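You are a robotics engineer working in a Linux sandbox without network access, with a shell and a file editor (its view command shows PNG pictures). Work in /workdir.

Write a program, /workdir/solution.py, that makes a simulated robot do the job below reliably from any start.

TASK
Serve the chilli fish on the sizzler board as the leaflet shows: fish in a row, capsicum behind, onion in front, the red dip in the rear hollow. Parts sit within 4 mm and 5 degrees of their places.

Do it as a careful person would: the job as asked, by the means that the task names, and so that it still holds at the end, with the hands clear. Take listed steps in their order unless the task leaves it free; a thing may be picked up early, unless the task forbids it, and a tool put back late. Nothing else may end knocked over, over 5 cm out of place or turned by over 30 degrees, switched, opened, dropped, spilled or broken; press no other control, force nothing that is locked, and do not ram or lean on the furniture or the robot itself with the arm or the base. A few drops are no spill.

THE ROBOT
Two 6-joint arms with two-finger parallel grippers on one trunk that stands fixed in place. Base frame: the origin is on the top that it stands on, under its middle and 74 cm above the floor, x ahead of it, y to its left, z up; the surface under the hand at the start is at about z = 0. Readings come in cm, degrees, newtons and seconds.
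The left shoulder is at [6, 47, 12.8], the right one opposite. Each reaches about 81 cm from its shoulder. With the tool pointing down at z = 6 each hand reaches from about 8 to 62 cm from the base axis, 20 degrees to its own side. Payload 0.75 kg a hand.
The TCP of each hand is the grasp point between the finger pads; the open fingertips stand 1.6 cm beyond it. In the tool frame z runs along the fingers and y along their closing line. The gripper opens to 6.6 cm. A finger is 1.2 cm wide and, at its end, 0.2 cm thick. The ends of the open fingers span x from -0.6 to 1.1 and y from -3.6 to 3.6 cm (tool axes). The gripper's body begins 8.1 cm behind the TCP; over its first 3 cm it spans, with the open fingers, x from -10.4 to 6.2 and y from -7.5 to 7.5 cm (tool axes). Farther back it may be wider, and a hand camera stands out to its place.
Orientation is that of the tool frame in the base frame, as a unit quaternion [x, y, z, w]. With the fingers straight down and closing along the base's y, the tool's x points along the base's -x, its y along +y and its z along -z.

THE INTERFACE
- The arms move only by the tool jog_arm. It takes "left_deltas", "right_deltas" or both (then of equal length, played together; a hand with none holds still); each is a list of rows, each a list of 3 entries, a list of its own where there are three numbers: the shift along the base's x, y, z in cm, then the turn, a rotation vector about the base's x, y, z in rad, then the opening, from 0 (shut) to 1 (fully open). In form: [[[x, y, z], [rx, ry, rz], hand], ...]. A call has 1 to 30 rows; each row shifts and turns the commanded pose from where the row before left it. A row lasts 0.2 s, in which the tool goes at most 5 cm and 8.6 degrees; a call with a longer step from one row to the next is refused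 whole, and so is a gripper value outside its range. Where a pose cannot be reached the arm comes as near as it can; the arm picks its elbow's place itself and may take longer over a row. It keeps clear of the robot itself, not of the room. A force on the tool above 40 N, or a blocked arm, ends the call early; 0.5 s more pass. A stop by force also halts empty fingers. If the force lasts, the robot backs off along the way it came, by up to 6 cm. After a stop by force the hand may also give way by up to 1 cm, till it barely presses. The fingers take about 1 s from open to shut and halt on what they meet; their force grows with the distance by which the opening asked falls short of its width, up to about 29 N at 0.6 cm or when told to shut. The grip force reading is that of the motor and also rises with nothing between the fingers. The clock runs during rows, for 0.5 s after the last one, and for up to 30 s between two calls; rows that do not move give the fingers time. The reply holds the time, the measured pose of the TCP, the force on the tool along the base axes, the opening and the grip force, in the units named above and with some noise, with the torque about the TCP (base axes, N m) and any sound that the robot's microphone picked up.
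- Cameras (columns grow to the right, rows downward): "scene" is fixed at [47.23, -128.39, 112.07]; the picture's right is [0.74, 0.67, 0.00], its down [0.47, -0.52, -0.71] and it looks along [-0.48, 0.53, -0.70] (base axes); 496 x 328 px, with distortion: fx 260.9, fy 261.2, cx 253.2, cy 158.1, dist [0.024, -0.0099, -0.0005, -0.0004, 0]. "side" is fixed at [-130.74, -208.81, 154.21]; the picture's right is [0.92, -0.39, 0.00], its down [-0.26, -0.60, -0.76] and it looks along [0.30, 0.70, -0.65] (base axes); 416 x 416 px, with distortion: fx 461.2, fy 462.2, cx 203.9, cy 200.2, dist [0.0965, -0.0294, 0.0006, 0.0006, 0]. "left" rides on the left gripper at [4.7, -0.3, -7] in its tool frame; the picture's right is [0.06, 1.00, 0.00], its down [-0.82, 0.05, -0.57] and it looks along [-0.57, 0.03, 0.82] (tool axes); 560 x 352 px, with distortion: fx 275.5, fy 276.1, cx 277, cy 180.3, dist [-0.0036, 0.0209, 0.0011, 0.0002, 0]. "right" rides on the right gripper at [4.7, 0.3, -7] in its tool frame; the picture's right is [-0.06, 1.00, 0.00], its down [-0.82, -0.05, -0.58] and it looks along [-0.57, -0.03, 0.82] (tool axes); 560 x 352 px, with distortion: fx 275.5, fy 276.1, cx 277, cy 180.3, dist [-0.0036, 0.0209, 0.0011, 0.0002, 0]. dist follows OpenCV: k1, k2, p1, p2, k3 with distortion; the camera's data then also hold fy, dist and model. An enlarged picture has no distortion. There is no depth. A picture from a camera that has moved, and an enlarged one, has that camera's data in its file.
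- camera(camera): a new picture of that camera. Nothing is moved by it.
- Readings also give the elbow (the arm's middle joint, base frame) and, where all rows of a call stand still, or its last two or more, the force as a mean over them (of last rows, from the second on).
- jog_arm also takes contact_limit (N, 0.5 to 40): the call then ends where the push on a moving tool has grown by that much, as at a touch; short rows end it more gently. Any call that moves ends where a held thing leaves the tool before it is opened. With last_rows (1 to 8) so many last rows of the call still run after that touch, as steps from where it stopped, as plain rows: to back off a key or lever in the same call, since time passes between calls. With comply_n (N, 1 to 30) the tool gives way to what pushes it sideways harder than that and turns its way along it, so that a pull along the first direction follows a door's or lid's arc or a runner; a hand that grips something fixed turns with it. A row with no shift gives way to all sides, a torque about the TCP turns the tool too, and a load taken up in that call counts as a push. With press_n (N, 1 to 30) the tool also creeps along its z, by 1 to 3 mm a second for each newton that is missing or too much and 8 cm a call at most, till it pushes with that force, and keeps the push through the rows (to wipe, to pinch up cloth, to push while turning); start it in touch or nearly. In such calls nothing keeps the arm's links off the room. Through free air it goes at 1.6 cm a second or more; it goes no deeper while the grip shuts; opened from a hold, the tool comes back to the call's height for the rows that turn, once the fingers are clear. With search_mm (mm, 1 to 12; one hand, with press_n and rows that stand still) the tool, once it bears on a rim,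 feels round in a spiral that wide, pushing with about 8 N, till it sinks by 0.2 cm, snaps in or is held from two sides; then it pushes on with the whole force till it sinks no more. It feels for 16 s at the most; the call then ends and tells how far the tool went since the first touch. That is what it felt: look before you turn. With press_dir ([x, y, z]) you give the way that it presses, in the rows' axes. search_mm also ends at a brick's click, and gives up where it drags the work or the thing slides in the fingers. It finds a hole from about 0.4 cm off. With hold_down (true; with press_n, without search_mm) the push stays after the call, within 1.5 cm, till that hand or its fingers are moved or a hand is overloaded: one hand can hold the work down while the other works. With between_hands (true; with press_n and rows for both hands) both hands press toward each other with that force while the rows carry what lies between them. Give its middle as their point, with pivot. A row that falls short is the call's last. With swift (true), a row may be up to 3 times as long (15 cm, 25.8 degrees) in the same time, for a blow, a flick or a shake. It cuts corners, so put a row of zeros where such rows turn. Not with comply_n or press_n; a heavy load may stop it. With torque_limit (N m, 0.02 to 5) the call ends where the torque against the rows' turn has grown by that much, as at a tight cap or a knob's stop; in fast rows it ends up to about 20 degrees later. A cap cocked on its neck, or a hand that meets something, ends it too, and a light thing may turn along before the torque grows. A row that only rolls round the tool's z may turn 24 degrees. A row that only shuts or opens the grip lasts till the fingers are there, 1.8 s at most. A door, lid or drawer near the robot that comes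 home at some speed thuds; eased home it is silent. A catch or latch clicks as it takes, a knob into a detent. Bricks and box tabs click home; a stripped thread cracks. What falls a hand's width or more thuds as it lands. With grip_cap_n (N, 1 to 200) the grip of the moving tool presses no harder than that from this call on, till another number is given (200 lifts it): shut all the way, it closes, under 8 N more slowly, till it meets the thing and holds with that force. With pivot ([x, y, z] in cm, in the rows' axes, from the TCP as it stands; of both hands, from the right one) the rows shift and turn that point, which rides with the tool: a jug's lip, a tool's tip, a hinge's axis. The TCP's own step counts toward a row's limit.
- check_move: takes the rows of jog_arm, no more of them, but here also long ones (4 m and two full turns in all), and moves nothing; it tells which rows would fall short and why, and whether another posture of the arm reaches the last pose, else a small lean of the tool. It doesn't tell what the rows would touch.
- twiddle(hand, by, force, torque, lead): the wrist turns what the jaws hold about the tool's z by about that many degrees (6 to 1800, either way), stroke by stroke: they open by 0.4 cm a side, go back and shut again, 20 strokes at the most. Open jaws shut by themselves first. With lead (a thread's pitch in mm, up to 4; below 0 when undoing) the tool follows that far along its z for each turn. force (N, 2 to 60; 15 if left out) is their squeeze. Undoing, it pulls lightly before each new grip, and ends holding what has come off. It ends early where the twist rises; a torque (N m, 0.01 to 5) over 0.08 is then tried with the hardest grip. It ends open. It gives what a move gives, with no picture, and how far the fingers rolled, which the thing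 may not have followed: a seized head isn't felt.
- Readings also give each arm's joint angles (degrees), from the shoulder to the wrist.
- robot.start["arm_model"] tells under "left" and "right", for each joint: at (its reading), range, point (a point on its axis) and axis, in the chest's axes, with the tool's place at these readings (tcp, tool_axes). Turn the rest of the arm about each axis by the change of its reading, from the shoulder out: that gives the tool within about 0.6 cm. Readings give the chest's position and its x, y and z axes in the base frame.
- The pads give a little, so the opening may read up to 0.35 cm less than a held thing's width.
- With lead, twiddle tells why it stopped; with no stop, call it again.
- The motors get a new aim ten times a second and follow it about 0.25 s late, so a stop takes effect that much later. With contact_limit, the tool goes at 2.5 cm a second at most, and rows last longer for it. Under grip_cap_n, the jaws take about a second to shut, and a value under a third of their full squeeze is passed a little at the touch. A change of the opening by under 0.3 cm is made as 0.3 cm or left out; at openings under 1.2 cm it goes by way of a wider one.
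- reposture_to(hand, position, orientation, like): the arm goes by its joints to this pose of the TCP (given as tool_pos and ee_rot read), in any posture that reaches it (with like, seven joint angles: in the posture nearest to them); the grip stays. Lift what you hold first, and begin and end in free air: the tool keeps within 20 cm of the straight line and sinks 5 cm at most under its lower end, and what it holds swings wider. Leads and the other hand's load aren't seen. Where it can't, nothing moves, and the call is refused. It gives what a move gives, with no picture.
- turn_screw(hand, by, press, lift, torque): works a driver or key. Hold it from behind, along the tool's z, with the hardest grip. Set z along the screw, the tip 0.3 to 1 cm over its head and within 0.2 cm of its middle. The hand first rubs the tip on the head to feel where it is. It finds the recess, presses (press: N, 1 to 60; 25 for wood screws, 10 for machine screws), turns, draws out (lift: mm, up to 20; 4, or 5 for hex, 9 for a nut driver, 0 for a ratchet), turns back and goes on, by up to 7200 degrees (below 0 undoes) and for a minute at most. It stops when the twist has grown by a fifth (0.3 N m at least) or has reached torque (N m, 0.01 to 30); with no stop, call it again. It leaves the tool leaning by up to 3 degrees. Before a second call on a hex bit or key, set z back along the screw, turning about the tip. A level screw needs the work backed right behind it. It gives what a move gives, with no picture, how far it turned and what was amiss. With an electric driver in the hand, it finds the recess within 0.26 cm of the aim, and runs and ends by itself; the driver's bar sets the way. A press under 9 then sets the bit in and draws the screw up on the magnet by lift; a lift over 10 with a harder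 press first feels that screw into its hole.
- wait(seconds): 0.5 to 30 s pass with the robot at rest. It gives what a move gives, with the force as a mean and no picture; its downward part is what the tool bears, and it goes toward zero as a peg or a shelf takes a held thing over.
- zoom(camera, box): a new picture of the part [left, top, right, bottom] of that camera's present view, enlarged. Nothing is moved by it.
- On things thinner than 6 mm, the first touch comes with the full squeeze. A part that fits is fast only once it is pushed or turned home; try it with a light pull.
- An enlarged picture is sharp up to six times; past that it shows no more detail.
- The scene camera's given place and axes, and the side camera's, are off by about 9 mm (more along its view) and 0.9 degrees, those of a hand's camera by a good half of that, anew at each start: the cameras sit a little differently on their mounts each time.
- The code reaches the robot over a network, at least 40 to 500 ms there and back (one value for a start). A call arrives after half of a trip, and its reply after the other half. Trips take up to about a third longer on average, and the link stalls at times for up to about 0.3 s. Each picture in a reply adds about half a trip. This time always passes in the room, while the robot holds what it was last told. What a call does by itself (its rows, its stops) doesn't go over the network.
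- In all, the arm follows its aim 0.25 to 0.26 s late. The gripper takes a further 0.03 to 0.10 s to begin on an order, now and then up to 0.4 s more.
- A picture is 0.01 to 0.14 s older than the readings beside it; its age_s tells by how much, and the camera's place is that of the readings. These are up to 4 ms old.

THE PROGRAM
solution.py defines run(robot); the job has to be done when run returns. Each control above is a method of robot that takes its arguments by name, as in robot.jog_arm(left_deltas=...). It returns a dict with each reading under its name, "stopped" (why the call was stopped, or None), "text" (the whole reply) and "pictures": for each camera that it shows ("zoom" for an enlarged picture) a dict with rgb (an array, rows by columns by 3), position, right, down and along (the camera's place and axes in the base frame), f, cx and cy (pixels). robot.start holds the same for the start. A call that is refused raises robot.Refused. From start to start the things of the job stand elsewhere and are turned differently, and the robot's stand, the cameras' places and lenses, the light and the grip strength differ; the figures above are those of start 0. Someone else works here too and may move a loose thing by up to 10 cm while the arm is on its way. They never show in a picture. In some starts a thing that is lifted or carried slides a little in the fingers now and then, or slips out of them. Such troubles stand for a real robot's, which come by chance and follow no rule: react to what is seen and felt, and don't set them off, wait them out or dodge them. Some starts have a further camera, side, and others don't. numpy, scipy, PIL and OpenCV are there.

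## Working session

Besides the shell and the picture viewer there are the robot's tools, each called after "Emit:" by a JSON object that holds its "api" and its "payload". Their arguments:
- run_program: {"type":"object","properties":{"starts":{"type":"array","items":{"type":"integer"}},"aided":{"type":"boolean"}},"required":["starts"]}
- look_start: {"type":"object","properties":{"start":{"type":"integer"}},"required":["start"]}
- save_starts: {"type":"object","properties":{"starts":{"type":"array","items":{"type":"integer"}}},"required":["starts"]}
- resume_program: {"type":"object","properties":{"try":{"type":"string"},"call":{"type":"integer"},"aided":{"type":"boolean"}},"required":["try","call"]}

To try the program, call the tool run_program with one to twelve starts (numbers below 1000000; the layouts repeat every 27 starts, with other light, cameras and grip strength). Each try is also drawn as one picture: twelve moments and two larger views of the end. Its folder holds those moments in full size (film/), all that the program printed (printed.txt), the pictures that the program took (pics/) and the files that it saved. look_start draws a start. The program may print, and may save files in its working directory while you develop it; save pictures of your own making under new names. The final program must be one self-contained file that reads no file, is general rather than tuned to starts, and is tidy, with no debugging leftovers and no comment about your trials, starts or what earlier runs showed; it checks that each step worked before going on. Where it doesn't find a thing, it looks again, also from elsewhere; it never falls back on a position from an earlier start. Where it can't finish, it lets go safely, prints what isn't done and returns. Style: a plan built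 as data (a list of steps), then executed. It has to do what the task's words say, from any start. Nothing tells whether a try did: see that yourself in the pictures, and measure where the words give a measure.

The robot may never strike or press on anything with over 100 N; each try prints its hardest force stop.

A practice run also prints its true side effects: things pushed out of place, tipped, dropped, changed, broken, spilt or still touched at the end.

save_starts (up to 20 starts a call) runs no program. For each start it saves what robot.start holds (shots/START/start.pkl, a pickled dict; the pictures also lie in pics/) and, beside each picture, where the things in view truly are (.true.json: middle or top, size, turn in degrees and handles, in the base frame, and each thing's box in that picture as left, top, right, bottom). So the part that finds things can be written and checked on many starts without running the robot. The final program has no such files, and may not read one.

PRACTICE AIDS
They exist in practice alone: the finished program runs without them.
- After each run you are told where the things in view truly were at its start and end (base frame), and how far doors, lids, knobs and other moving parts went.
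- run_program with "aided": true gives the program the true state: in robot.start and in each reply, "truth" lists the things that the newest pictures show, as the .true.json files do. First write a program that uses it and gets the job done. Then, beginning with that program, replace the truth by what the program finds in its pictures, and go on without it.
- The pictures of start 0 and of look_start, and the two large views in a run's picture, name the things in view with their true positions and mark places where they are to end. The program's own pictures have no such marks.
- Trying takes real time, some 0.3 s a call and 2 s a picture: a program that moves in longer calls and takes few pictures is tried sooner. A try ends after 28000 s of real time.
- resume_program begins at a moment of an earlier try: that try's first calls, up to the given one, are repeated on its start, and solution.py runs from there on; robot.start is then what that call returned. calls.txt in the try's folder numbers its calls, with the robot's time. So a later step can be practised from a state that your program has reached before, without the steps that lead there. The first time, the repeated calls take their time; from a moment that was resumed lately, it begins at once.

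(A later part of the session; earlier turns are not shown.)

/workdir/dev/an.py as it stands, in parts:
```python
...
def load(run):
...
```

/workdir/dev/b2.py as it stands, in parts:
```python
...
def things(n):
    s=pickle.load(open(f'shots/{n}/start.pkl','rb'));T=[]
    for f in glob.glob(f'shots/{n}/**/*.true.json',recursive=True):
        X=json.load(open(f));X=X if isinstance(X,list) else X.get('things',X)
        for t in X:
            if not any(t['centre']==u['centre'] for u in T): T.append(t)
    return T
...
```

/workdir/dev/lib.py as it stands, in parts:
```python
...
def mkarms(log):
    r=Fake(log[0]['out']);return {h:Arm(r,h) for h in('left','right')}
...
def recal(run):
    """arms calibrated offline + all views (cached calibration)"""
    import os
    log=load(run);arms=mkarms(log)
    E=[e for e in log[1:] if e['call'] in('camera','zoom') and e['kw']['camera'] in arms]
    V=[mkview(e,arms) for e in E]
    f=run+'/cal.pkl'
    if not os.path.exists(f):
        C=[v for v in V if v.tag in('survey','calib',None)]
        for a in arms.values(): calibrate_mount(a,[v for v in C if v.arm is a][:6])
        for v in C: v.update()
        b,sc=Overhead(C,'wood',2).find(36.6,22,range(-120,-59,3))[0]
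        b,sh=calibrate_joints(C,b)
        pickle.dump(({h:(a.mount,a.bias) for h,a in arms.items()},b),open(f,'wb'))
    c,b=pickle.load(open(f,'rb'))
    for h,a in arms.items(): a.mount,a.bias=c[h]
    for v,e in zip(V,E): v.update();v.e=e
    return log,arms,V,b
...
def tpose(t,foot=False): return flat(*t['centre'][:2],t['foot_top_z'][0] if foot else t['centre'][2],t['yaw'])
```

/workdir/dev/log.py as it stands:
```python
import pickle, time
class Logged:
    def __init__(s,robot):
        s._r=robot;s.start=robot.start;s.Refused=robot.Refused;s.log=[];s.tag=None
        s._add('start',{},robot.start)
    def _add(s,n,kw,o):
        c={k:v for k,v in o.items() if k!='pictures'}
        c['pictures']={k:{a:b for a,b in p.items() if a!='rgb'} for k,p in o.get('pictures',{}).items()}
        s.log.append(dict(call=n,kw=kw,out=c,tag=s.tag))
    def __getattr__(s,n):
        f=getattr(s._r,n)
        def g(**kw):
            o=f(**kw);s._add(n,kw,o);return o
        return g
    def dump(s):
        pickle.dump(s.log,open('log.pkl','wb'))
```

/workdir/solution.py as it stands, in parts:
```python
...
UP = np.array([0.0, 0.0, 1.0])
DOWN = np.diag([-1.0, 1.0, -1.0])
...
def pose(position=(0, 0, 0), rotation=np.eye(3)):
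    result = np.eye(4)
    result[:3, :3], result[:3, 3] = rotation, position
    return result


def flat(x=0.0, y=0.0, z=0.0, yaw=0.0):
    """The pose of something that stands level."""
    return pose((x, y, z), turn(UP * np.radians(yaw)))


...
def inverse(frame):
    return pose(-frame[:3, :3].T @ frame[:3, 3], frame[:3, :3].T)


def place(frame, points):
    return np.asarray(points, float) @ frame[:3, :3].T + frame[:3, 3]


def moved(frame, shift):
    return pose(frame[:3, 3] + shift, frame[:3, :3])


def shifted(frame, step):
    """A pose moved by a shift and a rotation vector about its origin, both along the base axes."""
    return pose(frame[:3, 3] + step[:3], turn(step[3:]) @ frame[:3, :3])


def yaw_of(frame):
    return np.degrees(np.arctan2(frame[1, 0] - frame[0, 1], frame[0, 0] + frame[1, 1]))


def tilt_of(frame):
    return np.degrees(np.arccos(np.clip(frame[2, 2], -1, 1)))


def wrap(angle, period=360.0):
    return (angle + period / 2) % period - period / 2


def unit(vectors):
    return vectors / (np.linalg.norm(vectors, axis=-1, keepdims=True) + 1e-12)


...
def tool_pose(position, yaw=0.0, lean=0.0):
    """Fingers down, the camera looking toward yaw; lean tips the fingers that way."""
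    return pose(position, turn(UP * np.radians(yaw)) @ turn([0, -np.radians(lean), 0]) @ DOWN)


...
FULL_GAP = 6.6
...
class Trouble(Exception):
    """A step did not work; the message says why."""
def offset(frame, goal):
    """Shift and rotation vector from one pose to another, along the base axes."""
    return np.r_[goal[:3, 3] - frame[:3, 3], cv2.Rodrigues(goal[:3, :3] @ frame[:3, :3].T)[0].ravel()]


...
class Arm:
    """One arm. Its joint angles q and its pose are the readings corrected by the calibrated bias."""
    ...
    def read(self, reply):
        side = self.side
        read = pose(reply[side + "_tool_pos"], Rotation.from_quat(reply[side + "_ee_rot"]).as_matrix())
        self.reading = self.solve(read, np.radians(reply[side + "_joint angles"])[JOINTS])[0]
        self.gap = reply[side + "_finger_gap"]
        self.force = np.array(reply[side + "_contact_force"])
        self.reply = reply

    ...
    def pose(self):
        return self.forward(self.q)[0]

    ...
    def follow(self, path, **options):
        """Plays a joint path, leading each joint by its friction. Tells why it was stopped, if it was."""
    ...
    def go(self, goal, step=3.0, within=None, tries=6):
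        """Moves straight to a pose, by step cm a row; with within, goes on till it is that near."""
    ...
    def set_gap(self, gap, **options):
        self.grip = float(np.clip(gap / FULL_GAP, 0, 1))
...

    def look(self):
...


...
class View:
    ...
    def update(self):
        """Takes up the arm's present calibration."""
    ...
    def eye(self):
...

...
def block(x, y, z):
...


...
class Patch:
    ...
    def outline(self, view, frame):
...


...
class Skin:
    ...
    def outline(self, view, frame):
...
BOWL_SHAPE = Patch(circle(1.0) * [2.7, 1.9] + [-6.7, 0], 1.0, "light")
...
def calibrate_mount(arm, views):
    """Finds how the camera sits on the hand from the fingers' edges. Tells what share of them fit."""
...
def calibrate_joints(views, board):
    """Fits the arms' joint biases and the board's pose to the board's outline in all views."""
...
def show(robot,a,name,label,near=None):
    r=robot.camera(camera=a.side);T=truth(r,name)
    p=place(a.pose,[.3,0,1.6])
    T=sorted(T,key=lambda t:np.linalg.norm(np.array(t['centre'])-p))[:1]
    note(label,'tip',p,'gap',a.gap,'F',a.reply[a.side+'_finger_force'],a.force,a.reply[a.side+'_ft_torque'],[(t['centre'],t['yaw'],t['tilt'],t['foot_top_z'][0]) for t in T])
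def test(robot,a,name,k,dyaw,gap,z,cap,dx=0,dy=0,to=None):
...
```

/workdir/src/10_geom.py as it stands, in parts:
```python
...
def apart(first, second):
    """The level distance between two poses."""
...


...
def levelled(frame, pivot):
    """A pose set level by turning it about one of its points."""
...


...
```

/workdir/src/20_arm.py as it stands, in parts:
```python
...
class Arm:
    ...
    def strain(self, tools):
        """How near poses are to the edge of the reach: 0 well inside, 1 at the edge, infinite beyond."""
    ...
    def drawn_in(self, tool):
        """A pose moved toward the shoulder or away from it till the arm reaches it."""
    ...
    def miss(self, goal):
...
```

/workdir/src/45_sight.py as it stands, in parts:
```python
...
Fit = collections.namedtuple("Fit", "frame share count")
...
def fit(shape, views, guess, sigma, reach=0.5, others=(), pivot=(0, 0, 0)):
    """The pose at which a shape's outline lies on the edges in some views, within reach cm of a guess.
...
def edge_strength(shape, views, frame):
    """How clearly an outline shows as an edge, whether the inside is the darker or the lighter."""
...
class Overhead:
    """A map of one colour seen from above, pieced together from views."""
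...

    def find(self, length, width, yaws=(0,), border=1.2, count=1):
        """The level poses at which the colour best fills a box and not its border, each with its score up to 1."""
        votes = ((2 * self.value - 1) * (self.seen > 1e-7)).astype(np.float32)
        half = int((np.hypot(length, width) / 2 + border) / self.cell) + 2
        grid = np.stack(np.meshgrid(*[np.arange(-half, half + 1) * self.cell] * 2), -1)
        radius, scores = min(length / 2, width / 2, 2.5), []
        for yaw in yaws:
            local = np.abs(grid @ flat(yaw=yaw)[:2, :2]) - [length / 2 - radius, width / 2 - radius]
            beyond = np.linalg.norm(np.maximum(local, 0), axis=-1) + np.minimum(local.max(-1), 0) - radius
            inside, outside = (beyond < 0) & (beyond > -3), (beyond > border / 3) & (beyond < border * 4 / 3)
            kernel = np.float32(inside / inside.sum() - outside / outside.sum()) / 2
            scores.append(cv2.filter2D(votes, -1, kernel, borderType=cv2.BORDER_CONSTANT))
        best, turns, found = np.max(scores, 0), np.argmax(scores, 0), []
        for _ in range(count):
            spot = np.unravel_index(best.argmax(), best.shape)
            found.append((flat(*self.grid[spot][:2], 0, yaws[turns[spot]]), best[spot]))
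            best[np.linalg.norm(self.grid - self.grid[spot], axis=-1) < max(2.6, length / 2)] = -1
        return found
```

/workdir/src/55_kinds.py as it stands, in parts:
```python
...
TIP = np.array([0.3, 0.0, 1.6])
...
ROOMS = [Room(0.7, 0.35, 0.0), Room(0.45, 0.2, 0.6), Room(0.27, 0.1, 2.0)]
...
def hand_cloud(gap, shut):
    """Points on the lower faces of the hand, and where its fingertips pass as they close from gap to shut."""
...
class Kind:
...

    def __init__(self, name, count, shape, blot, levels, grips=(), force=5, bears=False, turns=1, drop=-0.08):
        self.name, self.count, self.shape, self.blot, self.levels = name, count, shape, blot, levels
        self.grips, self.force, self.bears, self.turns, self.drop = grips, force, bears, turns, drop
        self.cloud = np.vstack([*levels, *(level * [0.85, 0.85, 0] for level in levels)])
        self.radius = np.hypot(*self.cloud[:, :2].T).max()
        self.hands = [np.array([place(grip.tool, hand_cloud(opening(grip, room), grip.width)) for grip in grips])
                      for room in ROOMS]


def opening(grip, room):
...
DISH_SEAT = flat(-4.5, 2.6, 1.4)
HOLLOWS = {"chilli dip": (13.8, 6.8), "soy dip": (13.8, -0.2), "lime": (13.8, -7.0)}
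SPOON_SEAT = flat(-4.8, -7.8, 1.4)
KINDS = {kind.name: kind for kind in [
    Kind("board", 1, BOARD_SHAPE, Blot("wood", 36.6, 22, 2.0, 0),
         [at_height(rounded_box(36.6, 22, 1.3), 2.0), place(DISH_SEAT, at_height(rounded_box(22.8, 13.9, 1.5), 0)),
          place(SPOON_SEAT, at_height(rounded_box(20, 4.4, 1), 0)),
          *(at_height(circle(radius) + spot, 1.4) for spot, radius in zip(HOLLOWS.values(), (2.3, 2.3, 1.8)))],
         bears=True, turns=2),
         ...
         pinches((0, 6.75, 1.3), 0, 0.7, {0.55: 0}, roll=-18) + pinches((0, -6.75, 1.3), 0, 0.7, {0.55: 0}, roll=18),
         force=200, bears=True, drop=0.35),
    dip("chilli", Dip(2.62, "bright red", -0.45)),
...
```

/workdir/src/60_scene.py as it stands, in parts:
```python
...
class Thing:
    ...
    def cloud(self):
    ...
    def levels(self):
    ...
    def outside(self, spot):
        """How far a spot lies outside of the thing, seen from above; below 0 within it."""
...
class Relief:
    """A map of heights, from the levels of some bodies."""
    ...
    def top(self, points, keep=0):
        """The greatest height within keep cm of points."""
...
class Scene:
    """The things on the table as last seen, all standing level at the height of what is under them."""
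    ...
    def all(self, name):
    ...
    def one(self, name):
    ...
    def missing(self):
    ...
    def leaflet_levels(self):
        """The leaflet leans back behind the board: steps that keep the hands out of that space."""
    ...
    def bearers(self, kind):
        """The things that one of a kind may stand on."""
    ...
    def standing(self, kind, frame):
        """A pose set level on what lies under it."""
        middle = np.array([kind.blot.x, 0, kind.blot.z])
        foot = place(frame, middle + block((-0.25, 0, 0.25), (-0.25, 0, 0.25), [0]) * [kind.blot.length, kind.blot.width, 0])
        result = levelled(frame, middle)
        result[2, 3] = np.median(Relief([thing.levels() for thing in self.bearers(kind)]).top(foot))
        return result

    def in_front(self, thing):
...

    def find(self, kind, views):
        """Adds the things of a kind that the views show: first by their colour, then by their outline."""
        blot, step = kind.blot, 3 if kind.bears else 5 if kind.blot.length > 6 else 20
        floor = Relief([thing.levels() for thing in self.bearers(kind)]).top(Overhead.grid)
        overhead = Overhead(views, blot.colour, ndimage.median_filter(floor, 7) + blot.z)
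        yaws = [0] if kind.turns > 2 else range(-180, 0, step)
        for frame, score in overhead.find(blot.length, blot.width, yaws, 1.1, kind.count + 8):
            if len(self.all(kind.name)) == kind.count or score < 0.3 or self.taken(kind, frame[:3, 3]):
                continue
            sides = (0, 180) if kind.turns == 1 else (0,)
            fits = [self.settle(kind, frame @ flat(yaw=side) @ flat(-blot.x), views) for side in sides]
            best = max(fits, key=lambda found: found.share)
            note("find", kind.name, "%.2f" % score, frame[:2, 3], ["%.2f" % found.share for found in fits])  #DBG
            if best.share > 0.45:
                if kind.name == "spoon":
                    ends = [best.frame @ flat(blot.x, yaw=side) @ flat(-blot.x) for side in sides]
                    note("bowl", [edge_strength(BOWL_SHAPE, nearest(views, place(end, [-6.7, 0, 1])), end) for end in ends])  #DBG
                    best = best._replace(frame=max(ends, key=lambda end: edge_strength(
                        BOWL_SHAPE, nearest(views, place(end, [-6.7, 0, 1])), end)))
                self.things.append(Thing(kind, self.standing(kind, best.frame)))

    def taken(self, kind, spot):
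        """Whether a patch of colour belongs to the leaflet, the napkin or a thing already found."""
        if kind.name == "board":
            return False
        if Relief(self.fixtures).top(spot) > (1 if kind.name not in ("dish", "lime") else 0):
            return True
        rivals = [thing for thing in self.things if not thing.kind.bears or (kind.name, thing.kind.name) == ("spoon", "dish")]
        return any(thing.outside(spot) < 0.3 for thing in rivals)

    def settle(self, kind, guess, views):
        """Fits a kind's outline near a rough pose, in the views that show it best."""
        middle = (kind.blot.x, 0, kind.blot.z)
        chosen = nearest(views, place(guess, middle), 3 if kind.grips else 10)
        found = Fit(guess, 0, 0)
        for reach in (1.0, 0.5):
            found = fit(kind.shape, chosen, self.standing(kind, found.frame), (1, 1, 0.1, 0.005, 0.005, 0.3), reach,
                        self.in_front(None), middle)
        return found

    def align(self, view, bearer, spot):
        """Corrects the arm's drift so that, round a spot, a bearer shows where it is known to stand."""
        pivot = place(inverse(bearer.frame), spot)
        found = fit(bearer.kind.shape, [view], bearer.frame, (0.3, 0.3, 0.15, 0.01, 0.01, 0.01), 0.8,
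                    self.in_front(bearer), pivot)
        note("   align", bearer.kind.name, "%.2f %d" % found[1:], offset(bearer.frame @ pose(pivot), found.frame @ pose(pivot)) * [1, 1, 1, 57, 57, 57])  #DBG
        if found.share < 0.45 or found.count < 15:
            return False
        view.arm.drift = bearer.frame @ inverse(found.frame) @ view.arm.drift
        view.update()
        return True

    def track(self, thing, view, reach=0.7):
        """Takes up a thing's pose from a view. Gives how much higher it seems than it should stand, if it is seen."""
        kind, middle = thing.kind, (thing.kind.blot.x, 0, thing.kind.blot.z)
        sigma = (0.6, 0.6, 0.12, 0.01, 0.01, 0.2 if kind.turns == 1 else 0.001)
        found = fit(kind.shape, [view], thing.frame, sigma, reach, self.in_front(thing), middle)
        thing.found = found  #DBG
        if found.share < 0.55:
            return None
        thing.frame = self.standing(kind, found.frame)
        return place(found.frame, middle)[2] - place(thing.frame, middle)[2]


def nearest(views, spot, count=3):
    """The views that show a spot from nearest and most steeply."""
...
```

```bash
cd /workdir; python3 - <<'E'
s=open('src/60_scene.py').read()
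a=s.index('    def find(self');b=s.index('    def align(')
s=s[:a]+'''    def find(self, kind, views):
        """Adds the things of a kind that the views show: first by their colour, then by their outline."""
        blot = kind.blot
        floor = Relief([thing.levels() for thing in self.bearers(kind)]).top(Overhead.grid)
        overhead = Overhead(views, blot.colour, ndimage.median_filter(floor, 7) + blot.z)
        if not kind.grips:
            sweeps = [range(-135, -45, 3), range(-45, 45, 3)]
        else:
            sweeps = [[0] if kind.turns > 2 else range(0, 180, 5 if blot.length > 6 else 20)]
        candidates = []
        for yaws in sweeps:
            patches = overhead.find(blot.length, blot.width, yaws, kind.count + 8)
            patches = [(frame, score) for frame, score in patches if score > 0.3 and not self.taken(kind, frame)]
            for frame, score in patches[:kind.count + 1]:
                found = self.settle(kind, frame, views)
                note("find", kind.name, "%.2f" % score, frame[:2, 3], "%.2f" % found.share)  #DBG
                if found.share > 0.45:
                    candidates.append((score * found.share, found.frame))
        for _, frame in sorted(candidates, key=lambda candidate: -candidate[0]):
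            if len(self.all(kind.name)) < kind.count and not self.taken(kind, frame @ flat(blot.x)):
                self.things.append(Thing(kind, self.standing(kind, frame)))

    def taken(self, kind, patch):
        """Whether a patch of colour belongs to the leaflet, the napkin or a thing already found."""
        spot = patch[:3, 3]
        if self.fixtures and Relief(self.fixtures).top(spot) > (0 if kind.name in ("dish", "lime") else 1):
            return True
        rivals = [thing for thing in self.things
                  if not thing.kind.bears or thing.kind is kind or (kind.name, thing.kind.name) == ("spoon", "dish")]
        return any(thing.outside(spot) < 0.3 for thing in rivals)

    def settle(self, kind, patch, views):
        """Fits a kind's outline, either way round, to a patch of its colour in the views that show it best."""
        chosen, fits = nearest(views, patch[:3, 3], 3 if kind.grips else 10), []
        for side in (0, 180) if kind.turns == 1 else (0,):
            found = Fit(patch @ flat(yaw=side) @ flat(-kind.blot.x), 0, 0)
            for reach in (1.0, 0.5):
                found = fit(kind.shape, chosen, self.standing(kind, found.frame), (1, 1, 0.1, 0.005, 0.005, 0.3), reach,
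                            self.in_front(None), kind.middle)
            fits.append(found)
        if kind.name == "spoon":
            return max(fits, key=lambda found: edge_strength(
                BOWL_SHAPE, nearest(views, place(found.frame, BOWL_SHAPE.points.mean(0))), found.frame))
        return max(fits, key=lambda found: found.share)

'''+s[b:]
s=s.replace('''        middle = np.array([kind.blot.x, 0, kind.blot.z])
        foot = place(frame, middle + block((-0.25, 0, 0.25), (-0.25, 0, 0.25), [0]) * [kind.blot.length, kind.blot.width, 0])
        result = levelled(frame, middle)
''','''        spread = block((-0.25, 0, 0.25), (-0.25, 0, 0.25), [0]) * [kind.blot.length, kind.blot.width, 0]
        foot = place(frame, kind.middle + spread)
        result = levelled(frame, kind.middle)
''')
s=s.replace('kind, middle = thing.kind, (thing.kind.blot.x, 0, thing.kind.blot.z)','kind, middle = thing.kind, thing.kind.middle')
open('src/60_scene.py','w').write(s)
s=open('src/55_kinds.py').read()
s=s.replace('''        self.radius = np.hypot(*self.cloud[:, :2].T).max()
''','''        self.middle = np.array([blot.x, 0, blot.z])
''')
open('src/55_kinds.py','w').write(s)
s=open('src/45_sight.py').read()
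s=s.replace("def find(self, length, width, yaws=(0,), border=1.2, count=1):","def find(self, length, width, yaws, count, border=1.1):")
open('src/45_sight.py','w').write(s)
s=open('dev/lib.py').read()
s=s.replace("b,sc=Overhead(C,'wood',2).find(36.6,22,range(-120,-59,3))[0]","b,sc=Overhead(C,'wood',2).find(36.6,22,range(-120,-59,3),1)[0]")
open('dev/lib.py','w').write(s)
E
cat > src/65_route.py <<'E'
# ------------------------------------------------------------------ choosing grips and ways

# A place for a thing: its pose on the bearer that it is measured against, and what using it costs in a plan.
Station = collections.namedtuple("Station", "bearer frame cost")
Leg = collections.namedtuple("Leg", "arm grip start end cost")

LEG_COST = 5.0
BOARD_RESTS = [(9.2, -7.7), (9.6, 8.2)]
TRAY_RESTS = [(x, y) for x in (-7.5, 0, 7.5) for y in (-10, -3.5, 3.5, 10)]


def rests(scene, thing, relief):
    """Free, level places on the board and the trays where a thing can wait for another grip."""
    spots = [(bearer, spot) for bearer in scene.all("board") for spot in BOARD_RESTS]
    spots += [(bearer, spot) for bearer in scene.all("tray") for spot in TRAY_RESTS]
    inside = np.vstack([thing.kind.cloud * share for share in (1.1, 0.7, 0.4)])
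    floors, stations = Relief([bearer.levels() for bearer in scene.bearers(thing.kind)]), []
    for bearer, spot in spots:
        for yaw in range(0, 360, 30):
            frame = bearer.frame @ flat(*spot, 0, yaw)
            frame[2, 3] = floors.top(frame[:3, 3])
            footprint = place(frame, inside)
            even = relief.top(footprint, 0.35).max() - floors.top(place(frame, inside * 0.6)).min() < 0.05
            if even and frame[2, 3] in (np.float32(0.4), 2.0):
                stations.append(Station(bearer, frame, 0.0))
    return stations


def room_costs(kind, frames, grips, relief):
    """For grips on a thing at some poses, the index of the most room that the hand finds; len(ROOMS) for none."""
    rooms = np.full(len(grips), len(ROOMS))
    for index in reversed(range(len(ROOMS))):
        chosen = np.flatnonzero(rooms == index + 1)
        points = kind.hands[index][grips[chosen]] @ frames[chosen, :3, :3].transpose(0, 2, 1) + frames[chosen, None, :3, 3]
        clear = (points[..., 2] + kind.brush > relief.top(points, ROOMS[index].keep) + 0.12).all(1)
        rooms[chosen[clear]] = index
    return rooms


def room_for(kind, frame, grip, relief):
    index = room_costs(kind, frame[None], np.array([[other is grip for other in kind.grips].index(True)]), relief)[0]
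    return ROOMS[index] if index < len(ROOMS) else None


def shunned(tools, mishaps):
    """A cost on tool poses near those at which something went wrong."""
    cost = np.zeros(tools.shape[:-2])
    for mishap in mishaps:
        distance = np.linalg.norm(tools[..., :3, 3] - mishap[:3, 3], axis=-1)
        twist = np.linalg.norm(tools[..., :3, :3] - mishap[:3, :3], axis=(-2, -1))
        cost += 2.5 * np.exp(-(distance / 0.7) ** 2 - (twist / 0.4) ** 2)
    return cost


def first_leg(scene, arms, thing, goal, mishaps):
    """The first pick and put of the cheapest route that takes a thing to a station, by way of rests if need be."""
    kind, relief = thing.kind, scene.relief(thing)
    turns = [flat(yaw=yaw) for yaw in np.arange(kind.turns) * 360 / kind.turns]
    stations = [Station(None, thing.frame @ spin, np.inf) for spin in turns]
    stations += [goal._replace(frame=goal.frame @ spin) for spin in turns] + rests(scene, thing, relief)
    starts, goals = slice(0, len(turns)), slice(len(turns), 2 * len(turns))
    frames = np.array([station.frame for station in stations])
    tools = frames[:, None] @ np.array([grip.tool for grip in kind.grips])
    costs = np.array([2 * np.maximum(arm.strain(tools), arm.strain(moved(tools, 5 * UP))) for arm in arms])
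    where, which = np.nonzero(np.isfinite(costs).any(0))
    rooms = np.concatenate([room_costs(kind, frames[where[first:first + 4000]], which[first:first + 4000], relief)
                            for first in range(0, len(where) + 1, 4000)])
    costs[:, where, which] += np.array([room.cost for room in ROOMS] + [np.inf])[rooms]
    costs += shunned(tools, mishaps) + [grip.cost / 2 + LEG_COST / 2 for grip in kind.grips]
    extra = np.array([station.cost for station in stations])
    to_go = np.full(len(stations), np.inf)
    for _ in range(4):
        to_go[goals] = 0
        onward = costs + (to_go + extra)[:, None]
        to_go = (costs + onward.min(1, keepdims=True)).min((0, 2))
    total = costs[:, starts] + onward.min(1, keepdims=True)
    arm, start, grip = np.unravel_index(total.argmin(), total.shape)
    return Leg(arms[arm], kind.grips[grip], frames[start], stations[onward[arm, :, grip].argmin()], total.min())


E
cat > src/70_work.py <<'E'
# ------------------------------------------------------------------ the work

# Places for the hands, as x, y to the hand's own side, yaw toward that side, and lean.
PARK = (26, 40, 0, 0)
SURVEYS = [[(22, 12, 0, -12), (38, 16, 0, -6), (41, 34, 0, -6), (24, 32, 0, -12), (25, 52, 0, -12), (41, 52, 0, -6)],
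           [(32, 58, 0, -12), (34, 46, 70, -6), (34, 42, -70, -6), (32, 24, -90, -6), (30, 8, -90, -6), (30, 6, 0, -6)]]
# Where the hands look at the board from, as x, y to the hand's own side and z, to calibrate the joints.
BOARD_LOOKS = [(-4, 36, 14), (2, 28, 24), (10, 24, 16), (0, 10, 14), (-14, 6, 13), (-12, 18, 25), (-18, 24, 13)]


def slide_of(tool):
    """The way up that runs along the fingers' faces."""
    return unit(UP - tool[2, 1] * tool[:3, 1])


class Waiter:
    """Serves things with both arms, one arm at a time."""

    def __init__(self, robot):
        self.arms = [Arm(robot, side) for side in ("left", "right")]
        self.scene = None
        self.load = None            # the thing in hand, the arm, and the thing's pose in the tool frame
        self.aim = None             # the tool pose last tried
        self.mishaps = []

    # Looking round.

    def stand(self, arm, x, y, yaw, lean):
        arm.drift = np.eye(4)
        goal = tool_pose((x, arm.sign * y, 23), arm.sign * yaw, lean)
        if self.scene is None:
            arm.follow([arm.drawn_in(tool) for tool in arm.way(goal, 3.0)[1:]])
        else:
            self.travel(arm, goal)

    def park(self, arm):
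        if apart(arm.pose, flat(PARK[0], arm.sign * PARK[1])) > 3:
            self.stand(arm, *PARK)

    def sweep(self, places):
        views = []
        for arm, other in (self.arms, self.arms[::-1]):
            self.park(other)
            arm.set_gap(FULL_GAP)
            for spot in places:
                self.stand(arm, *spot)
                views.append(arm.look())
        return views

    def calibrate(self):
        """Finds how the cameras sit and how far the joints' readings are off, and takes in the scene."""
        views = self.sweep(SURVEYS[0])
        for arm in self.arms:
            share = calibrate_mount(arm, [view for view in views if view.arm is arm])
            note("mount", arm.side, "%.2f" % share)  #DBG
            if share < 0.6:
                raise Trouble("the %s camera does not show the fingers as it should" % arm.side)
        for view in views:
            view.update()
        board, score = Overhead(views, "wood", 2.0).find(36.6, 22, range(-180, 0, 3), 1)[0]
        if score < 0.3:
            raise Trouble("the board is not to be seen")
        for arm, other in (self.arms[::-1], self.arms):
            self.park(other)
            for x, y, z in BOARD_LOOKS:
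                spot, target = place(flat(*board[:3, 3]), [(x, arm.sign * y, z), (0, arm.sign * 4, 2)])
                toward = target - spot
                lean = np.clip(np.degrees(np.arctan2(np.hypot(*toward[:2]) + 4, 7 - toward[2])) - 28, -12, 15)
                goal = arm.drawn_in(tool_pose(spot, np.degrees(np.arctan2(toward[1], toward[0])), lean))
                if arm.strain(moved(goal, -0.5 * UP)) <= 1 or arm.strain(goal) <= 1:
                    arm.follow([arm.drawn_in(tool) for tool in arm.way(goal, 3.0)[1:]])
                    views.append(arm.look())
        board, shares = calibrate_joints(views, board)
        note("board", board[:2, 3], yaw_of(board), np.array(shares), *(np.degrees(arm.bias) for arm in self.arms))  #DBG
        if np.median(shares) < 0.6:
            raise Trouble("the views of the board do not agree")
        self.survey(views)

    def survey(self, views=None):
        """Takes in the whole scene anew; looks again from elsewhere if something is missing."""
        views = views or self.sweep(SURVEYS[0])
        self.scene = Scene(views)
        if self.scene.missing():
            self.scene = Scene(views + self.sweep(SURVEYS[1]))
        note("survey, missing", self.scene.missing())  #DBG

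    def glance(self, arm, spot, bearer):
        """A new view, aligned with the bearer round a spot. Tells also whether that showed where it should."""
        view = arm.look()
        dishes = [dish for dish in self.scene.all("dish") if dish in self.served and bearer.kind.name == "board"]
        for dish in dishes:
            self.scene.align(view, dish, spot)
        return view, self.scene.align(view, bearer, spot) or bearer.kind.name == "tray"

    def bearer_of(self, thing):
        spot = place(thing.frame, thing.kind.middle)
        return min(self.scene.bearers(thing.kind), key=lambda bearer: (max(bearer.outside(spot), 0), -bearer.frame[2, 3]))

    def watch(self, arm, thing):
        """Measures a standing thing and its neighbours from where the hand is."""
        spot = place(thing.frame, thing.kind.middle)
        view, aligned = self.glance(arm, spot, self.bearer_of(thing))
        height = self.scene.track(thing, view)
        note("   watch", thing.kind.name, "%.2f %d" % thing.found[1:], thing.frame[:3, 3], "%.1f" % yaw_of(thing.frame), height, truly(view, thing))  #DBG
        if height is None or not aligned:
            raise Trouble("the %s is not where it was" % (thing.kind.name if aligned else self.bearer_of(thing).kind.name))
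        for other in self.scene.things:
            if other is not thing and not other.kind.bears and other not in self.served and other.outside(spot) < 6:
                self.scene.track(other, view, 0.4)
        arm.drift = moved(arm.drift, -height * UP)

    def inspect(self, thing):
        """Brings a hand's camera over a thing and measures it."""
        spot = place(thing.frame, thing.kind.cloud.mean(0) * [1, 1, 0] + UP)
        distance = 12 + 0.6 * np.ptp(thing.kind.cloud[:, 0])
        choices = []
        for arm in self.arms:
            for yaw in range(0, 360, 15):
                for lean in (0, -8, 10, 20, 30):
                    tool = tool_pose(spot, yaw, lean) @ pose(-arm.mount[:3, 3] - distance * np.array([-0.3, 0, 0.95]))
                    way = np.linalg.norm(offset(arm.pose, tool) * [1, 1, 1, 10, 10, 10])
                    choices.append((2 * arm.strain(tool) + abs(lean + 3) / 15 + way / 25 + shunned(tool, self.mishaps), arm, tool))
        cost, arm, self.aim = min(choices, key=lambda choice: choice[0])
        if np.isinf(cost):
            raise Trouble("the %s is out of reach" % thing.kind.name)
        self.take_over(arm)
        self.travel(arm, self.aim)
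        self.watch(arm, thing)

    # Moving.

    def take_over(self, arm):
        for other in self.arms:
            if other is not arm:
                self.park(other)

    def travel(self, arm, goal, step=2.5):
        """Takes the hand and what it holds to a pose, or as near above it as keeps them clear of everything."""
        points, margin = hand_cloud(arm.gap, arm.gap), 1.5
        if self.load:
            points, margin = np.vstack([points, place(self.load.hold, self.load.thing.kind.cloud)]), 1.0
        relief = self.scene.relief(self.load and self.load.thing)
        tools = arm.way(goal, step)
        lifts = []
        for tool in tools:
            spots = place(arm.drawn_in(moved(tool, 3 * UP)), points) - 3 * UP
            lifts.append(max((relief.top(spots, 1.2) + margin - spots[:, 2]).max(), 0))
        lifts = ndimage.maximum_filter1d(lifts, 3)
        if lifts[0] > 0.3:
            arm.follow(arm.way(arm.drawn_in(moved(tools[0], lifts[0] * UP)), 1.5)[1:])
        if apart(arm.pose, goal) > 8:
            arm.drift = np.eye(4)
        tools = [arm.drawn_in(moved(tool, lift * UP)) for tool, lift in zip(tools, lifts)]
        arm.follow(tools[1:])
        if arm.miss(tools[-1]) > 0.8:
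            arm.go(tools[-1], within=0.8)

    def pick(self, arm, thing, grip):
        kind = thing.kind
        self.aim = thing.frame @ grip.tool
        self.take_over(arm)
        self.travel(arm, self.aim @ pose((0, 0, -6)))
        self.watch(arm, thing)
        room = room_for(kind, thing.frame, grip, self.scene.relief(thing))
        if room is None:
            raise Trouble("there is no room for the fingers at the %s" % kind.name)
        arm.set_gap(opening(grip, room))
        above = kind.cloud[:, 2].max() + 0.5 - place(grip.tool, TIP)[2]
        for height, step in ((max(above, 1.5), 1.5), (0, 0.6)):
            tool = thing.frame @ grip.tool
            arm.go(moved(tool, height * slide_of(tool)), step, 0.12, 2)
            self.watch(arm, thing)
        self.aim = thing.frame @ grip.tool
        note("  at", room, offset(arm.pose, self.aim), arm.force)  #DBG
        if arm.miss(self.aim) > 0.15:
            arm.go(self.aim, 0.3, 0.1, 1)
        if arm.pose[2, 3] - self.aim[2, 3] > 0.3:
            raise Trouble("the fingers do not get down beside the %s" % kind.name)
        arm.set_gap(0, grip_cap_n=kind.force)
        note("  shut", arm.gap, grip.width, arm.reply[arm.side + "_finger_force"])  #DBG
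        if not max(grip.width - 0.75, 0.2) < arm.gap < grip.width + 0.35:
            raise Trouble("the fingers did not close on the %s as they should" % kind.name)
        self.load = Load(arm, thing, grip, inverse(arm.pose) @ thing.frame, Station(self.bearer_of(thing), thing.frame, 0))
        lever = np.linalg.norm(kind.cloud - grip.pinch, axis=1).max()
        arm.go(arm.drawn_in(moved(arm.pose, (0.8 + 0.3 * lever) * UP)), 0.8)
        self.feel(arm.look())

    def feel(self, view):
        """Measures how the thing in hand lies between the fingers."""
        arm, thing, grip, hold, _ = self.load
        if arm.gap < max(grip.width - 1.2, 0.15):
            raise Trouble("the %s has left the fingers" % thing.kind.name)
        kind, guess, fits = thing.kind, view.tool @ hold, []
        turn_sigma = (0.04, 0.04, 0.001) if kind.turns > 1 else (0.08, 0.08, 0.08)
        sigma = (0.1, 0.1, 0.1, 0.08, 0.08, 0.03) if kind.bears else (0.3, 0.3, 0.15, *turn_sigma)
        sag = unit(np.cross(place(guess, kind.cloud.mean(0)) - place(guess, grip.pinch), -UP))
        for angle in (0, 7, 14, -7, 21, -14, 28, -21):
            swung = shifted(guess @ pose(grip.pinch), np.r_[0, 0, 0, sag * np.radians(angle)]) @ pose(-grip.pinch)
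            fits.append(fit(kind.shape, [view], swung, sigma, 0.7, (), grip.pinch))
            if fits[-1].share > 0.75:
                break
        found = max(fits, key=lambda found: found.share)
        note("   feel", len(fits), "%.2f %d" % found[1:], offset(guess @ pose(grip.pinch), found.frame @ pose(grip.pinch)) * [1, 1, 1, 57, 57, 57], "tilt %.1f gap %.2f" % (tilt_of(found.frame), arm.gap), truly(view, thing, found.frame))  #DBG
        if found.share < 0.4:
            raise Trouble("the %s does not lie in the fingers as it should" % kind.name)
        self.load = self.load._replace(hold=inverse(view.tool) @ found.frame)

    def setting(self, frame):
        """The tool pose that sets the thing in hand down at a pose, and how much higher it first touches."""
        arm, thing, grip, hold, _ = self.load
        held = frame @ grip.tool @ hold
        level = levelled(held, grip.pinch)
        if thing.kind.turns > 1:
            frame = frame @ flat(yaw=yaw_of(level) - yaw_of(frame))
            return moved(held @ inverse(hold), frame[:3, 3] - level[:3, 3]), 0.0
        return frame @ inverse(level) @ held @ inverse(hold), level[2, 3] - place(held, thing.kind.cloud)[:, 2].min()

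    def put(self, station):
        arm, thing, grip, _, _ = self.load
        kind, frame = thing.kind, station.frame
        self.aim = frame @ grip.tool
        self.travel(arm, self.setting(frame)[0])
        for stage in ("over", "near", "down"):
            view, aligned = self.glance(arm, place(frame, grip.pinch * [1, 1, 0]), station.bearer)
            if not aligned:
                raise Trouble("the %s is not where it was" % station.bearer.kind.name)
            self.feel(view)
            tool, touch = self.setting(frame)
            note("  put", stage, offset(arm.pose, tool) * [1, 1, 1, 57, 57, 57], "%.2f" % touch)  #DBG
            if stage == "over":
                arm.go(arm.drawn_in(moved(tool, max(arm.pose[2, 3] - tool[2, 3], touch + 1) * UP)), 1.0, 0.15, 2)
            elif stage == "near":
                arm.go(moved(tool, (touch + 0.85) * UP), 0.8, 0.08, 3)
            else:
                if arm.miss(moved(tool, (arm.pose[2, 3] - tool[2, 3]) * UP)) > 0.08:
                    arm.go(moved(tool, (touch + 0.8) * UP), 0.3, 0.06, 2)
                arm.go(moved(tool, kind.drop * UP), 0.4, 0.3, 1)
        note("  set", offset(arm.pose, tool) * [1, 1, 1, 57, 57, 57], arm.force)  #DBG
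        room = room_for(kind, frame, grip, self.scene.relief(thing)) or ROOMS[-1]
        arm.set_gap(max(opening(grip, room), arm.gap + 0.6))
        thing.frame, self.load = frame, None
        self.withdraw(arm)

    def withdraw(self, arm):
        arm.follow(arm.way(moved(arm.pose, 2.8 * slide_of(arm.pose)), 0.6)[1:])

    def let_go(self):
        """After trouble: sets down what is still held where it came from, and lifts the hands clear."""
        if self.load and self.load.arm.gap > 0.2:
            arm, _, _, _, origin = self.load
            tool = self.setting(origin.frame)[0]
            try:
                self.travel(arm, tool)
                arm.go(tool, 0.5, 0.3, 1)
            except Trouble:
                pass
        self.load = None
        for arm in self.arms:
            if arm.pose[2, 3] < 15:
                arm.set_gap(max(arm.grip * FULL_GAP, arm.gap + 0.6))
                arm.follow([arm.drawn_in(tool) for tool in arm.way(moved(arm.pose, 5 * slide_of(arm.pose)), 1.0)[1:]])

    # Serving.

    def goal(self, step):
        bearer = self.scene.one(step.on)
        return Station(bearer, bearer.frame @ step.seat, 0.0)

    def choose(self, step):
        """The thing for a step: the one at its place, or else the loose one that is easiest to bring there."""
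        goal = self.goal(step)
        loose = [thing for thing in self.scene.all(step.what) if thing not in self.served]
        if not loose:
            raise Trouble("no %s is to be seen" % step.what)
        near = min(loose, key=lambda thing: apart(thing.frame, goal.frame))
        if len(loose) == 1 or apart(near.frame, goal.frame) < 3.5:
            return near
        return min(loose, key=lambda thing: first_leg(self.scene, self.arms, thing, goal, self.mishaps).cost
                   + apart(thing.frame, goal.frame) / 50)

    def serve(self, step, slack):
        """Brings a thing to its place and checks it there; slack widens what is let pass."""
        thing = self.choose(step)
        for moves in range(7):
            self.inspect(thing)
            goal = self.goal(step)
            shift = apart(thing.frame, goal.frame)
            twist = abs(wrap(yaw_of(thing.frame) - yaw_of(goal.frame))) * (thing.kind.turns == 1)
            note("CHECK", step.what, moves, "%.2f %.1f" % (shift, twist), "t=%d" % self.arms[0].reply["t"])  #DBG
            ease = min(1 + slack + 0.2 * max(moves - 2, 0), 1.7)
            if shift < ease * step.shift and twist < ease * step.twist:
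                return thing
            leg = first_leg(self.scene, self.arms, thing, goal, self.mishaps)
            if np.isinf(leg.cost):
                raise Trouble("there is no way to bring the %s to its place" % step.what)
            note("LEG", leg.arm.side, leg.grip.pinch, leg.grip.width, "tip %.2f lean %d" % (place(leg.grip.tool, TIP)[2], tilt_of(leg.grip.tool @ pose(rotation=DOWN))), "cost %.1f" % leg.cost, leg.start[:2, 3], "->", leg.end.frame[:3, 3], "%d" % yaw_of(leg.end.frame))  #DBG
            thing.frame = leg.start
            self.pick(leg.arm, thing, leg.grip)
            self.put(leg.end)
        raise Trouble("the %s does not stay in its place" % step.what)


Load = collections.namedtuple("Load", "arm thing grip hold origin")


E
cat > src/80_plan.py <<'E'
# ------------------------------------------------------------------ the plan

# What goes on what, its seat there, and how many cm and degrees it may be off.
Step = collections.namedtuple("Step", "what on seat shift twist")

PLAN = [
    Step("dish", "board", DISH_SEAT, 0.2, 1.2),
    *(Step("fish", "dish", flat(4.1 * slot, 0, 0.45, 90), 0.2, 2.5) for slot in range(-2, 3)),
    *(Step("capsicum", "dish", flat(x, 4.1, 0.45), 0.2, 2.5) for x in (-4.5, 4.5)),
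    *(Step("onion", "dish", flat(x, -4.1, 0.45), 0.2, 2.5) for x in (-4.5, 4.5)),
    *(Step(dip, "board", flat(*HOLLOWS[dip], 1.4), 0.2, 2.5) for dip in ("soy dip", "chilli dip")),
    Step("spoon", "board", SPOON_SEAT, 0.2, 2.0),
    Step("lime", "board", flat(*HOLLOWS["lime"], 1.4), 0.2, 2.5),
]


def run(robot):
    waiter = Waiter(robot)
    waiter.served = []
    waiter.calibrate()
    for slack in (0, 0.6):
        waiter.served = []
        for number, step in enumerate(PLAN):
            for attempt in range(3):
                try:
                    waiter.served.append(waiter.serve(step, slack))
                    break
                except Trouble as trouble:
                    note("TROUBLE", step.what, trouble)  #DBG
                    waiter.mishaps.append(waiter.aim)
                    waiter.let_go()
                    waiter.survey()
                    waiter.served = []
                    for done in PLAN[:number]:
                        waiter.served.append(waiter.choose(done))
            else:
                print("not done:", step.what)
                return
    for arm in waiter.arms:
        waiter.park(arm)
E
python3 - <<'E'
s=open('/workdir/src/55_kinds.py').read()
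s=s.replace("turns=1, drop=-0.08):","turns=1, drop=-0.08,\n                 brush=0.0):").replace("        self.middle =","        self.brush = brush\n        self.middle =").replace("drop=0.35)","drop=0.35, brush=0.45)")
open('/workdir/src/55_kinds.py','w').write(s)
E
cat > dev/dbg.py <<'E'
np.set_printoptions(precision=2,suppress=True,linewidth=200)
def note(*a):
    with open('notes.txt','a') as f: print(*[('%.2f'%x if isinstance(x,float) else x) for x in a],file=f)
def truly(view,thing,frame=None):
    """truth of the thing relative to the true board, against the belief relative to the believed board"""
    r=view.arm.robot;T=r.log[-1]['out'].get('truth')
    if not T: return ''
    for t in T:
        if 'board' in t['name']: r.board=t
    frame=thing.frame if frame is None else frame;kind=thing.kind
    C=[t for t in T if kind.name in t['name']]
    if not C or not r.board: return ''
    B=W[0].scene.one('board').frame;M=B@inverse(flat(*r.board['centre'][:2],0,r.board['yaw']))
    c=place(frame,[0,0,kind.cloud[:,2].max()/2]);t=min(C,key=lambda t:np.linalg.norm(place(M,t['centre'])-c))
    return 'TRUE-est %s yaw %.1f tilt %s pic %d'%(place(M,t['centre'])-c,wrap(t['yaw']+yaw_of(M)-yaw_of(frame)),t['tilt'],len(r.log)-1)
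W=[]
_init=Waiter.__init__
def _i(s,robot): W.append(s);_init(s,robot)
Waiter.__init__=_i
_run=run
def run(robot):
    robot=Logged(robot);robot.board=None
    for t in robot.start.get('truth',[]):
        if 'board' in t['name']: robot.board=t
    try: _run(robot)
    except Exception:
        import traceback;note(traceback.format_exc());raise
    finally: robot.dump()
E
cat > dev/mk2.sh <<'E'
#!/bin/bash
cd /workdir; cat src/[1-8]*.py dev/log.py dev/dbg.py $1 > solution.py; python3 -m py_compile solution.py
E
chmod +x dev/mk2.sh; dev/mk2.sh
cat > dev/c8.py <<'E'
from lib import *
import lib
from b2 import things
log=load('runs/013_start7');arms=list(mkarms(log).values())
def scene_of(n):
    S=Scene.__new__(Scene);S.things=[];T=things(n)
    for k in KINDS.values():
        for t in T:
            if k.name in t['name']: S.things.append(Thing(k,tpose(t,True)))
    D=S.one('dish');S.things.append(Thing(KINDS['tray'],D.frame@flat(0,-3.7,-.4,-90)))
    S.fixtures=[S.leaflet_levels()];return S
if __name__=='__main__':
  for n in map(int,sys.argv[1:]):
    S=scene_of(n);done=[];s='';t0=time.time()
    for st in PLAN:
        b=S.one(st.on);G=Station(b,b.frame@st.seat,0.)
        L=[t for t in S.all(st.what) if t not in done]
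        if not L: s+=' |none';continue
        t=min(L,key=lambda t:first_leg(S,arms,t,G,[]).cost) if len(L)>1 else L[0]
        s+=' |'+st.what[:3]
        for k in range(4):
            g=first_leg(S,arms,t,G,[])
            if np.isinf(g.cost): s+=' FAIL';break
            if k==0: s+='%.0f'%g.cost
            s+=' %s%d%s'%(g.arm.side[0],round(tilt_of(g.grip.tool@pose(rotation=DOWN))),'' if g.end.bearer is b and apart(g.end.frame,G.frame)<.1 else '>'+g.end.bearer.kind.name[0])
            t.frame=g.end.frame
            if apart(t.frame,G.frame)<.1: break
        t.frame=G.frame;done.append(t)
    print(n,'%.0fs'%(time.time()-t0),s,flush=True)
E
python3 dev/c8.py 0 7 8 25
```

```text
0 28s  |dis6 l21 |fis8 l30 |fis10 l30 |fis11 r10>b l0 |fis11 r10>b l0 |fis10 r30 |cap11 r10>b l0 |cap11 r10>b l0 |oni11 r10>b l0 |oni11 r10>b l0 |soy5 l10 |chi6 l20 |spo11 r30 |lim5 l0
7 31s  |dis FAIL |fis9 r30 |fis7 r30 |fis6 r20 |fis5 r10 |fis6 r10 |cap12 r0>b l20 |cap9 r20 |oni9 r30 |oni10 r0>b r0 |soy12 l20>b r0 |chi12 l20>b r0 |spo5 r0 |none
8 26s  |dis8 l27 |fis7 r20 |fis6 r20 |fis5 r10 |fis5 r0 |fis7 r10 |cap11 r20 |cap5 r0 |oni7 r10 |oni8 r10 |soy12 l20>b r0 |chi12 l20>b r0 |spo5 r0 |lim8 l30
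25 36s  |dis6 l18 |fis6 l20 |fis8 l30 |fis11 r0>t l20 |fis11 r0>t l20 |fis11 r0>t l20 |cap11 l30 |cap13 r0>t l20 |oni11 r20>b l0 |oni11 r20>b l0 |soy5 l0 |chi6 l10 |spo13 r0>t l20 |lim5 l0
```

Emit:
{"api": "run_program", "payload": {"starts": [25], "aided": true}}

```text
start 25: the program ran to its end; ended at 1586 s after 1004 calls; force stops 0; side effects: none; picture: runs/014_start25/film.png
truly, at the start (base frame, cm): wooden sizzler board middle [35.7, 17.0, 1.0], turned -88.0 degrees; black sizzler dish middle [37.3, 54.8, 1.4], turned 0.0 degrees; glazed chilli fish piece middle [27.0, -8.3, 1.6], turned -10.0 degrees; glazed chilli fish piece middle [27.2, -14.7, 1.6], turned 15.0 degrees; glazed chilli fish piece middle [27.4, -24.0, 1.6], turned -64.0 degrees; glazed chilli fish piece middle [39.9, -9.3, 1.6], turned 93.0 degrees; glazed chilli fish piece middle [34.5, -15.0, 1.6], turned -5.0 degrees; capsicum chunk middle [46.8, -7.5, 1.3], turned 38.0 degrees; capsicum chunk middle [46.6, -28.6, 0.9], turned -173.0 degrees; red onion chunk middle [41.2, -16.3, 1.3], turned 51.0 degrees; red onion chunk middle [47.5, -14.5, 1.3], turned -100.0 degrees; glass of chilli dip middle [47.0, 43.3, 2.1], turned -90.0 degrees; glass of soy dip middle [38.0, 43.3, 2.1], turned -90.0 degrees; lime half middle [28.7, 43.4, 1.5], turned -90.0 degrees; black handled serving spoon middle [42.0, -23.3, 1.1], turned -180.0 degrees; white food tray middle [37.5, -15.5, 0.7], turned -90.0 degrees
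truly, at the end (base frame, cm): wooden sizzler board middle [35.7, 16.9, 1.0], turned -88.0 degrees; black sizzler dish middle [38.0, 21.4, 2.4], turned -88.0 degrees; glazed chilli fish piece middle [37.9, 29.5, 3.1], turned -1.0 degrees; glazed chilli fish piece middle [37.8, 25.3, 3.1], turned 0.0 degrees; glazed chilli fish piece middle [38.4, 13.2, 3.1], turned 2.0 degrees; glazed chilli fish piece middle [38.2, 21.2, 3.1], turned 3.0 degrees; glazed chilli fish piece middle [38.3, 17.2, 3.1], turned 2.0 degrees; capsicum chunk middle [42.1, 26.0, 2.8], turned -90.0 degrees; capsicum chunk middle [46.6, -28.6, 0.9], turned -173.0 degrees; red onion chunk middle [41.1, -16.3, 1.3], turned 51.0 degrees; red onion chunk middle [47.4, -14.4, 1.3], turned -100.0 degrees; glass of chilli dip middle [47.0, 43.3, 2.1], turned -90.0 degrees; glass of soy dip middle [38.0, 43.3, 2.1], turned -90.0 degrees; lime half middle [28.7, 43.4, 1.5], turned -90.0 degrees; black handled serving spoon middle [41.9, -23.3, 1.1], turned -180.0 degrees; yellow napkin middle [36.1, -41.0, 0.6], its own corners [[28.7, -40.8, 0.1], [18.4, -50.4, 0.2], [37.1, -34.7, 0.2], [55.5, -34.3, 0.9]], 54% lying open
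not done: capsicum
```

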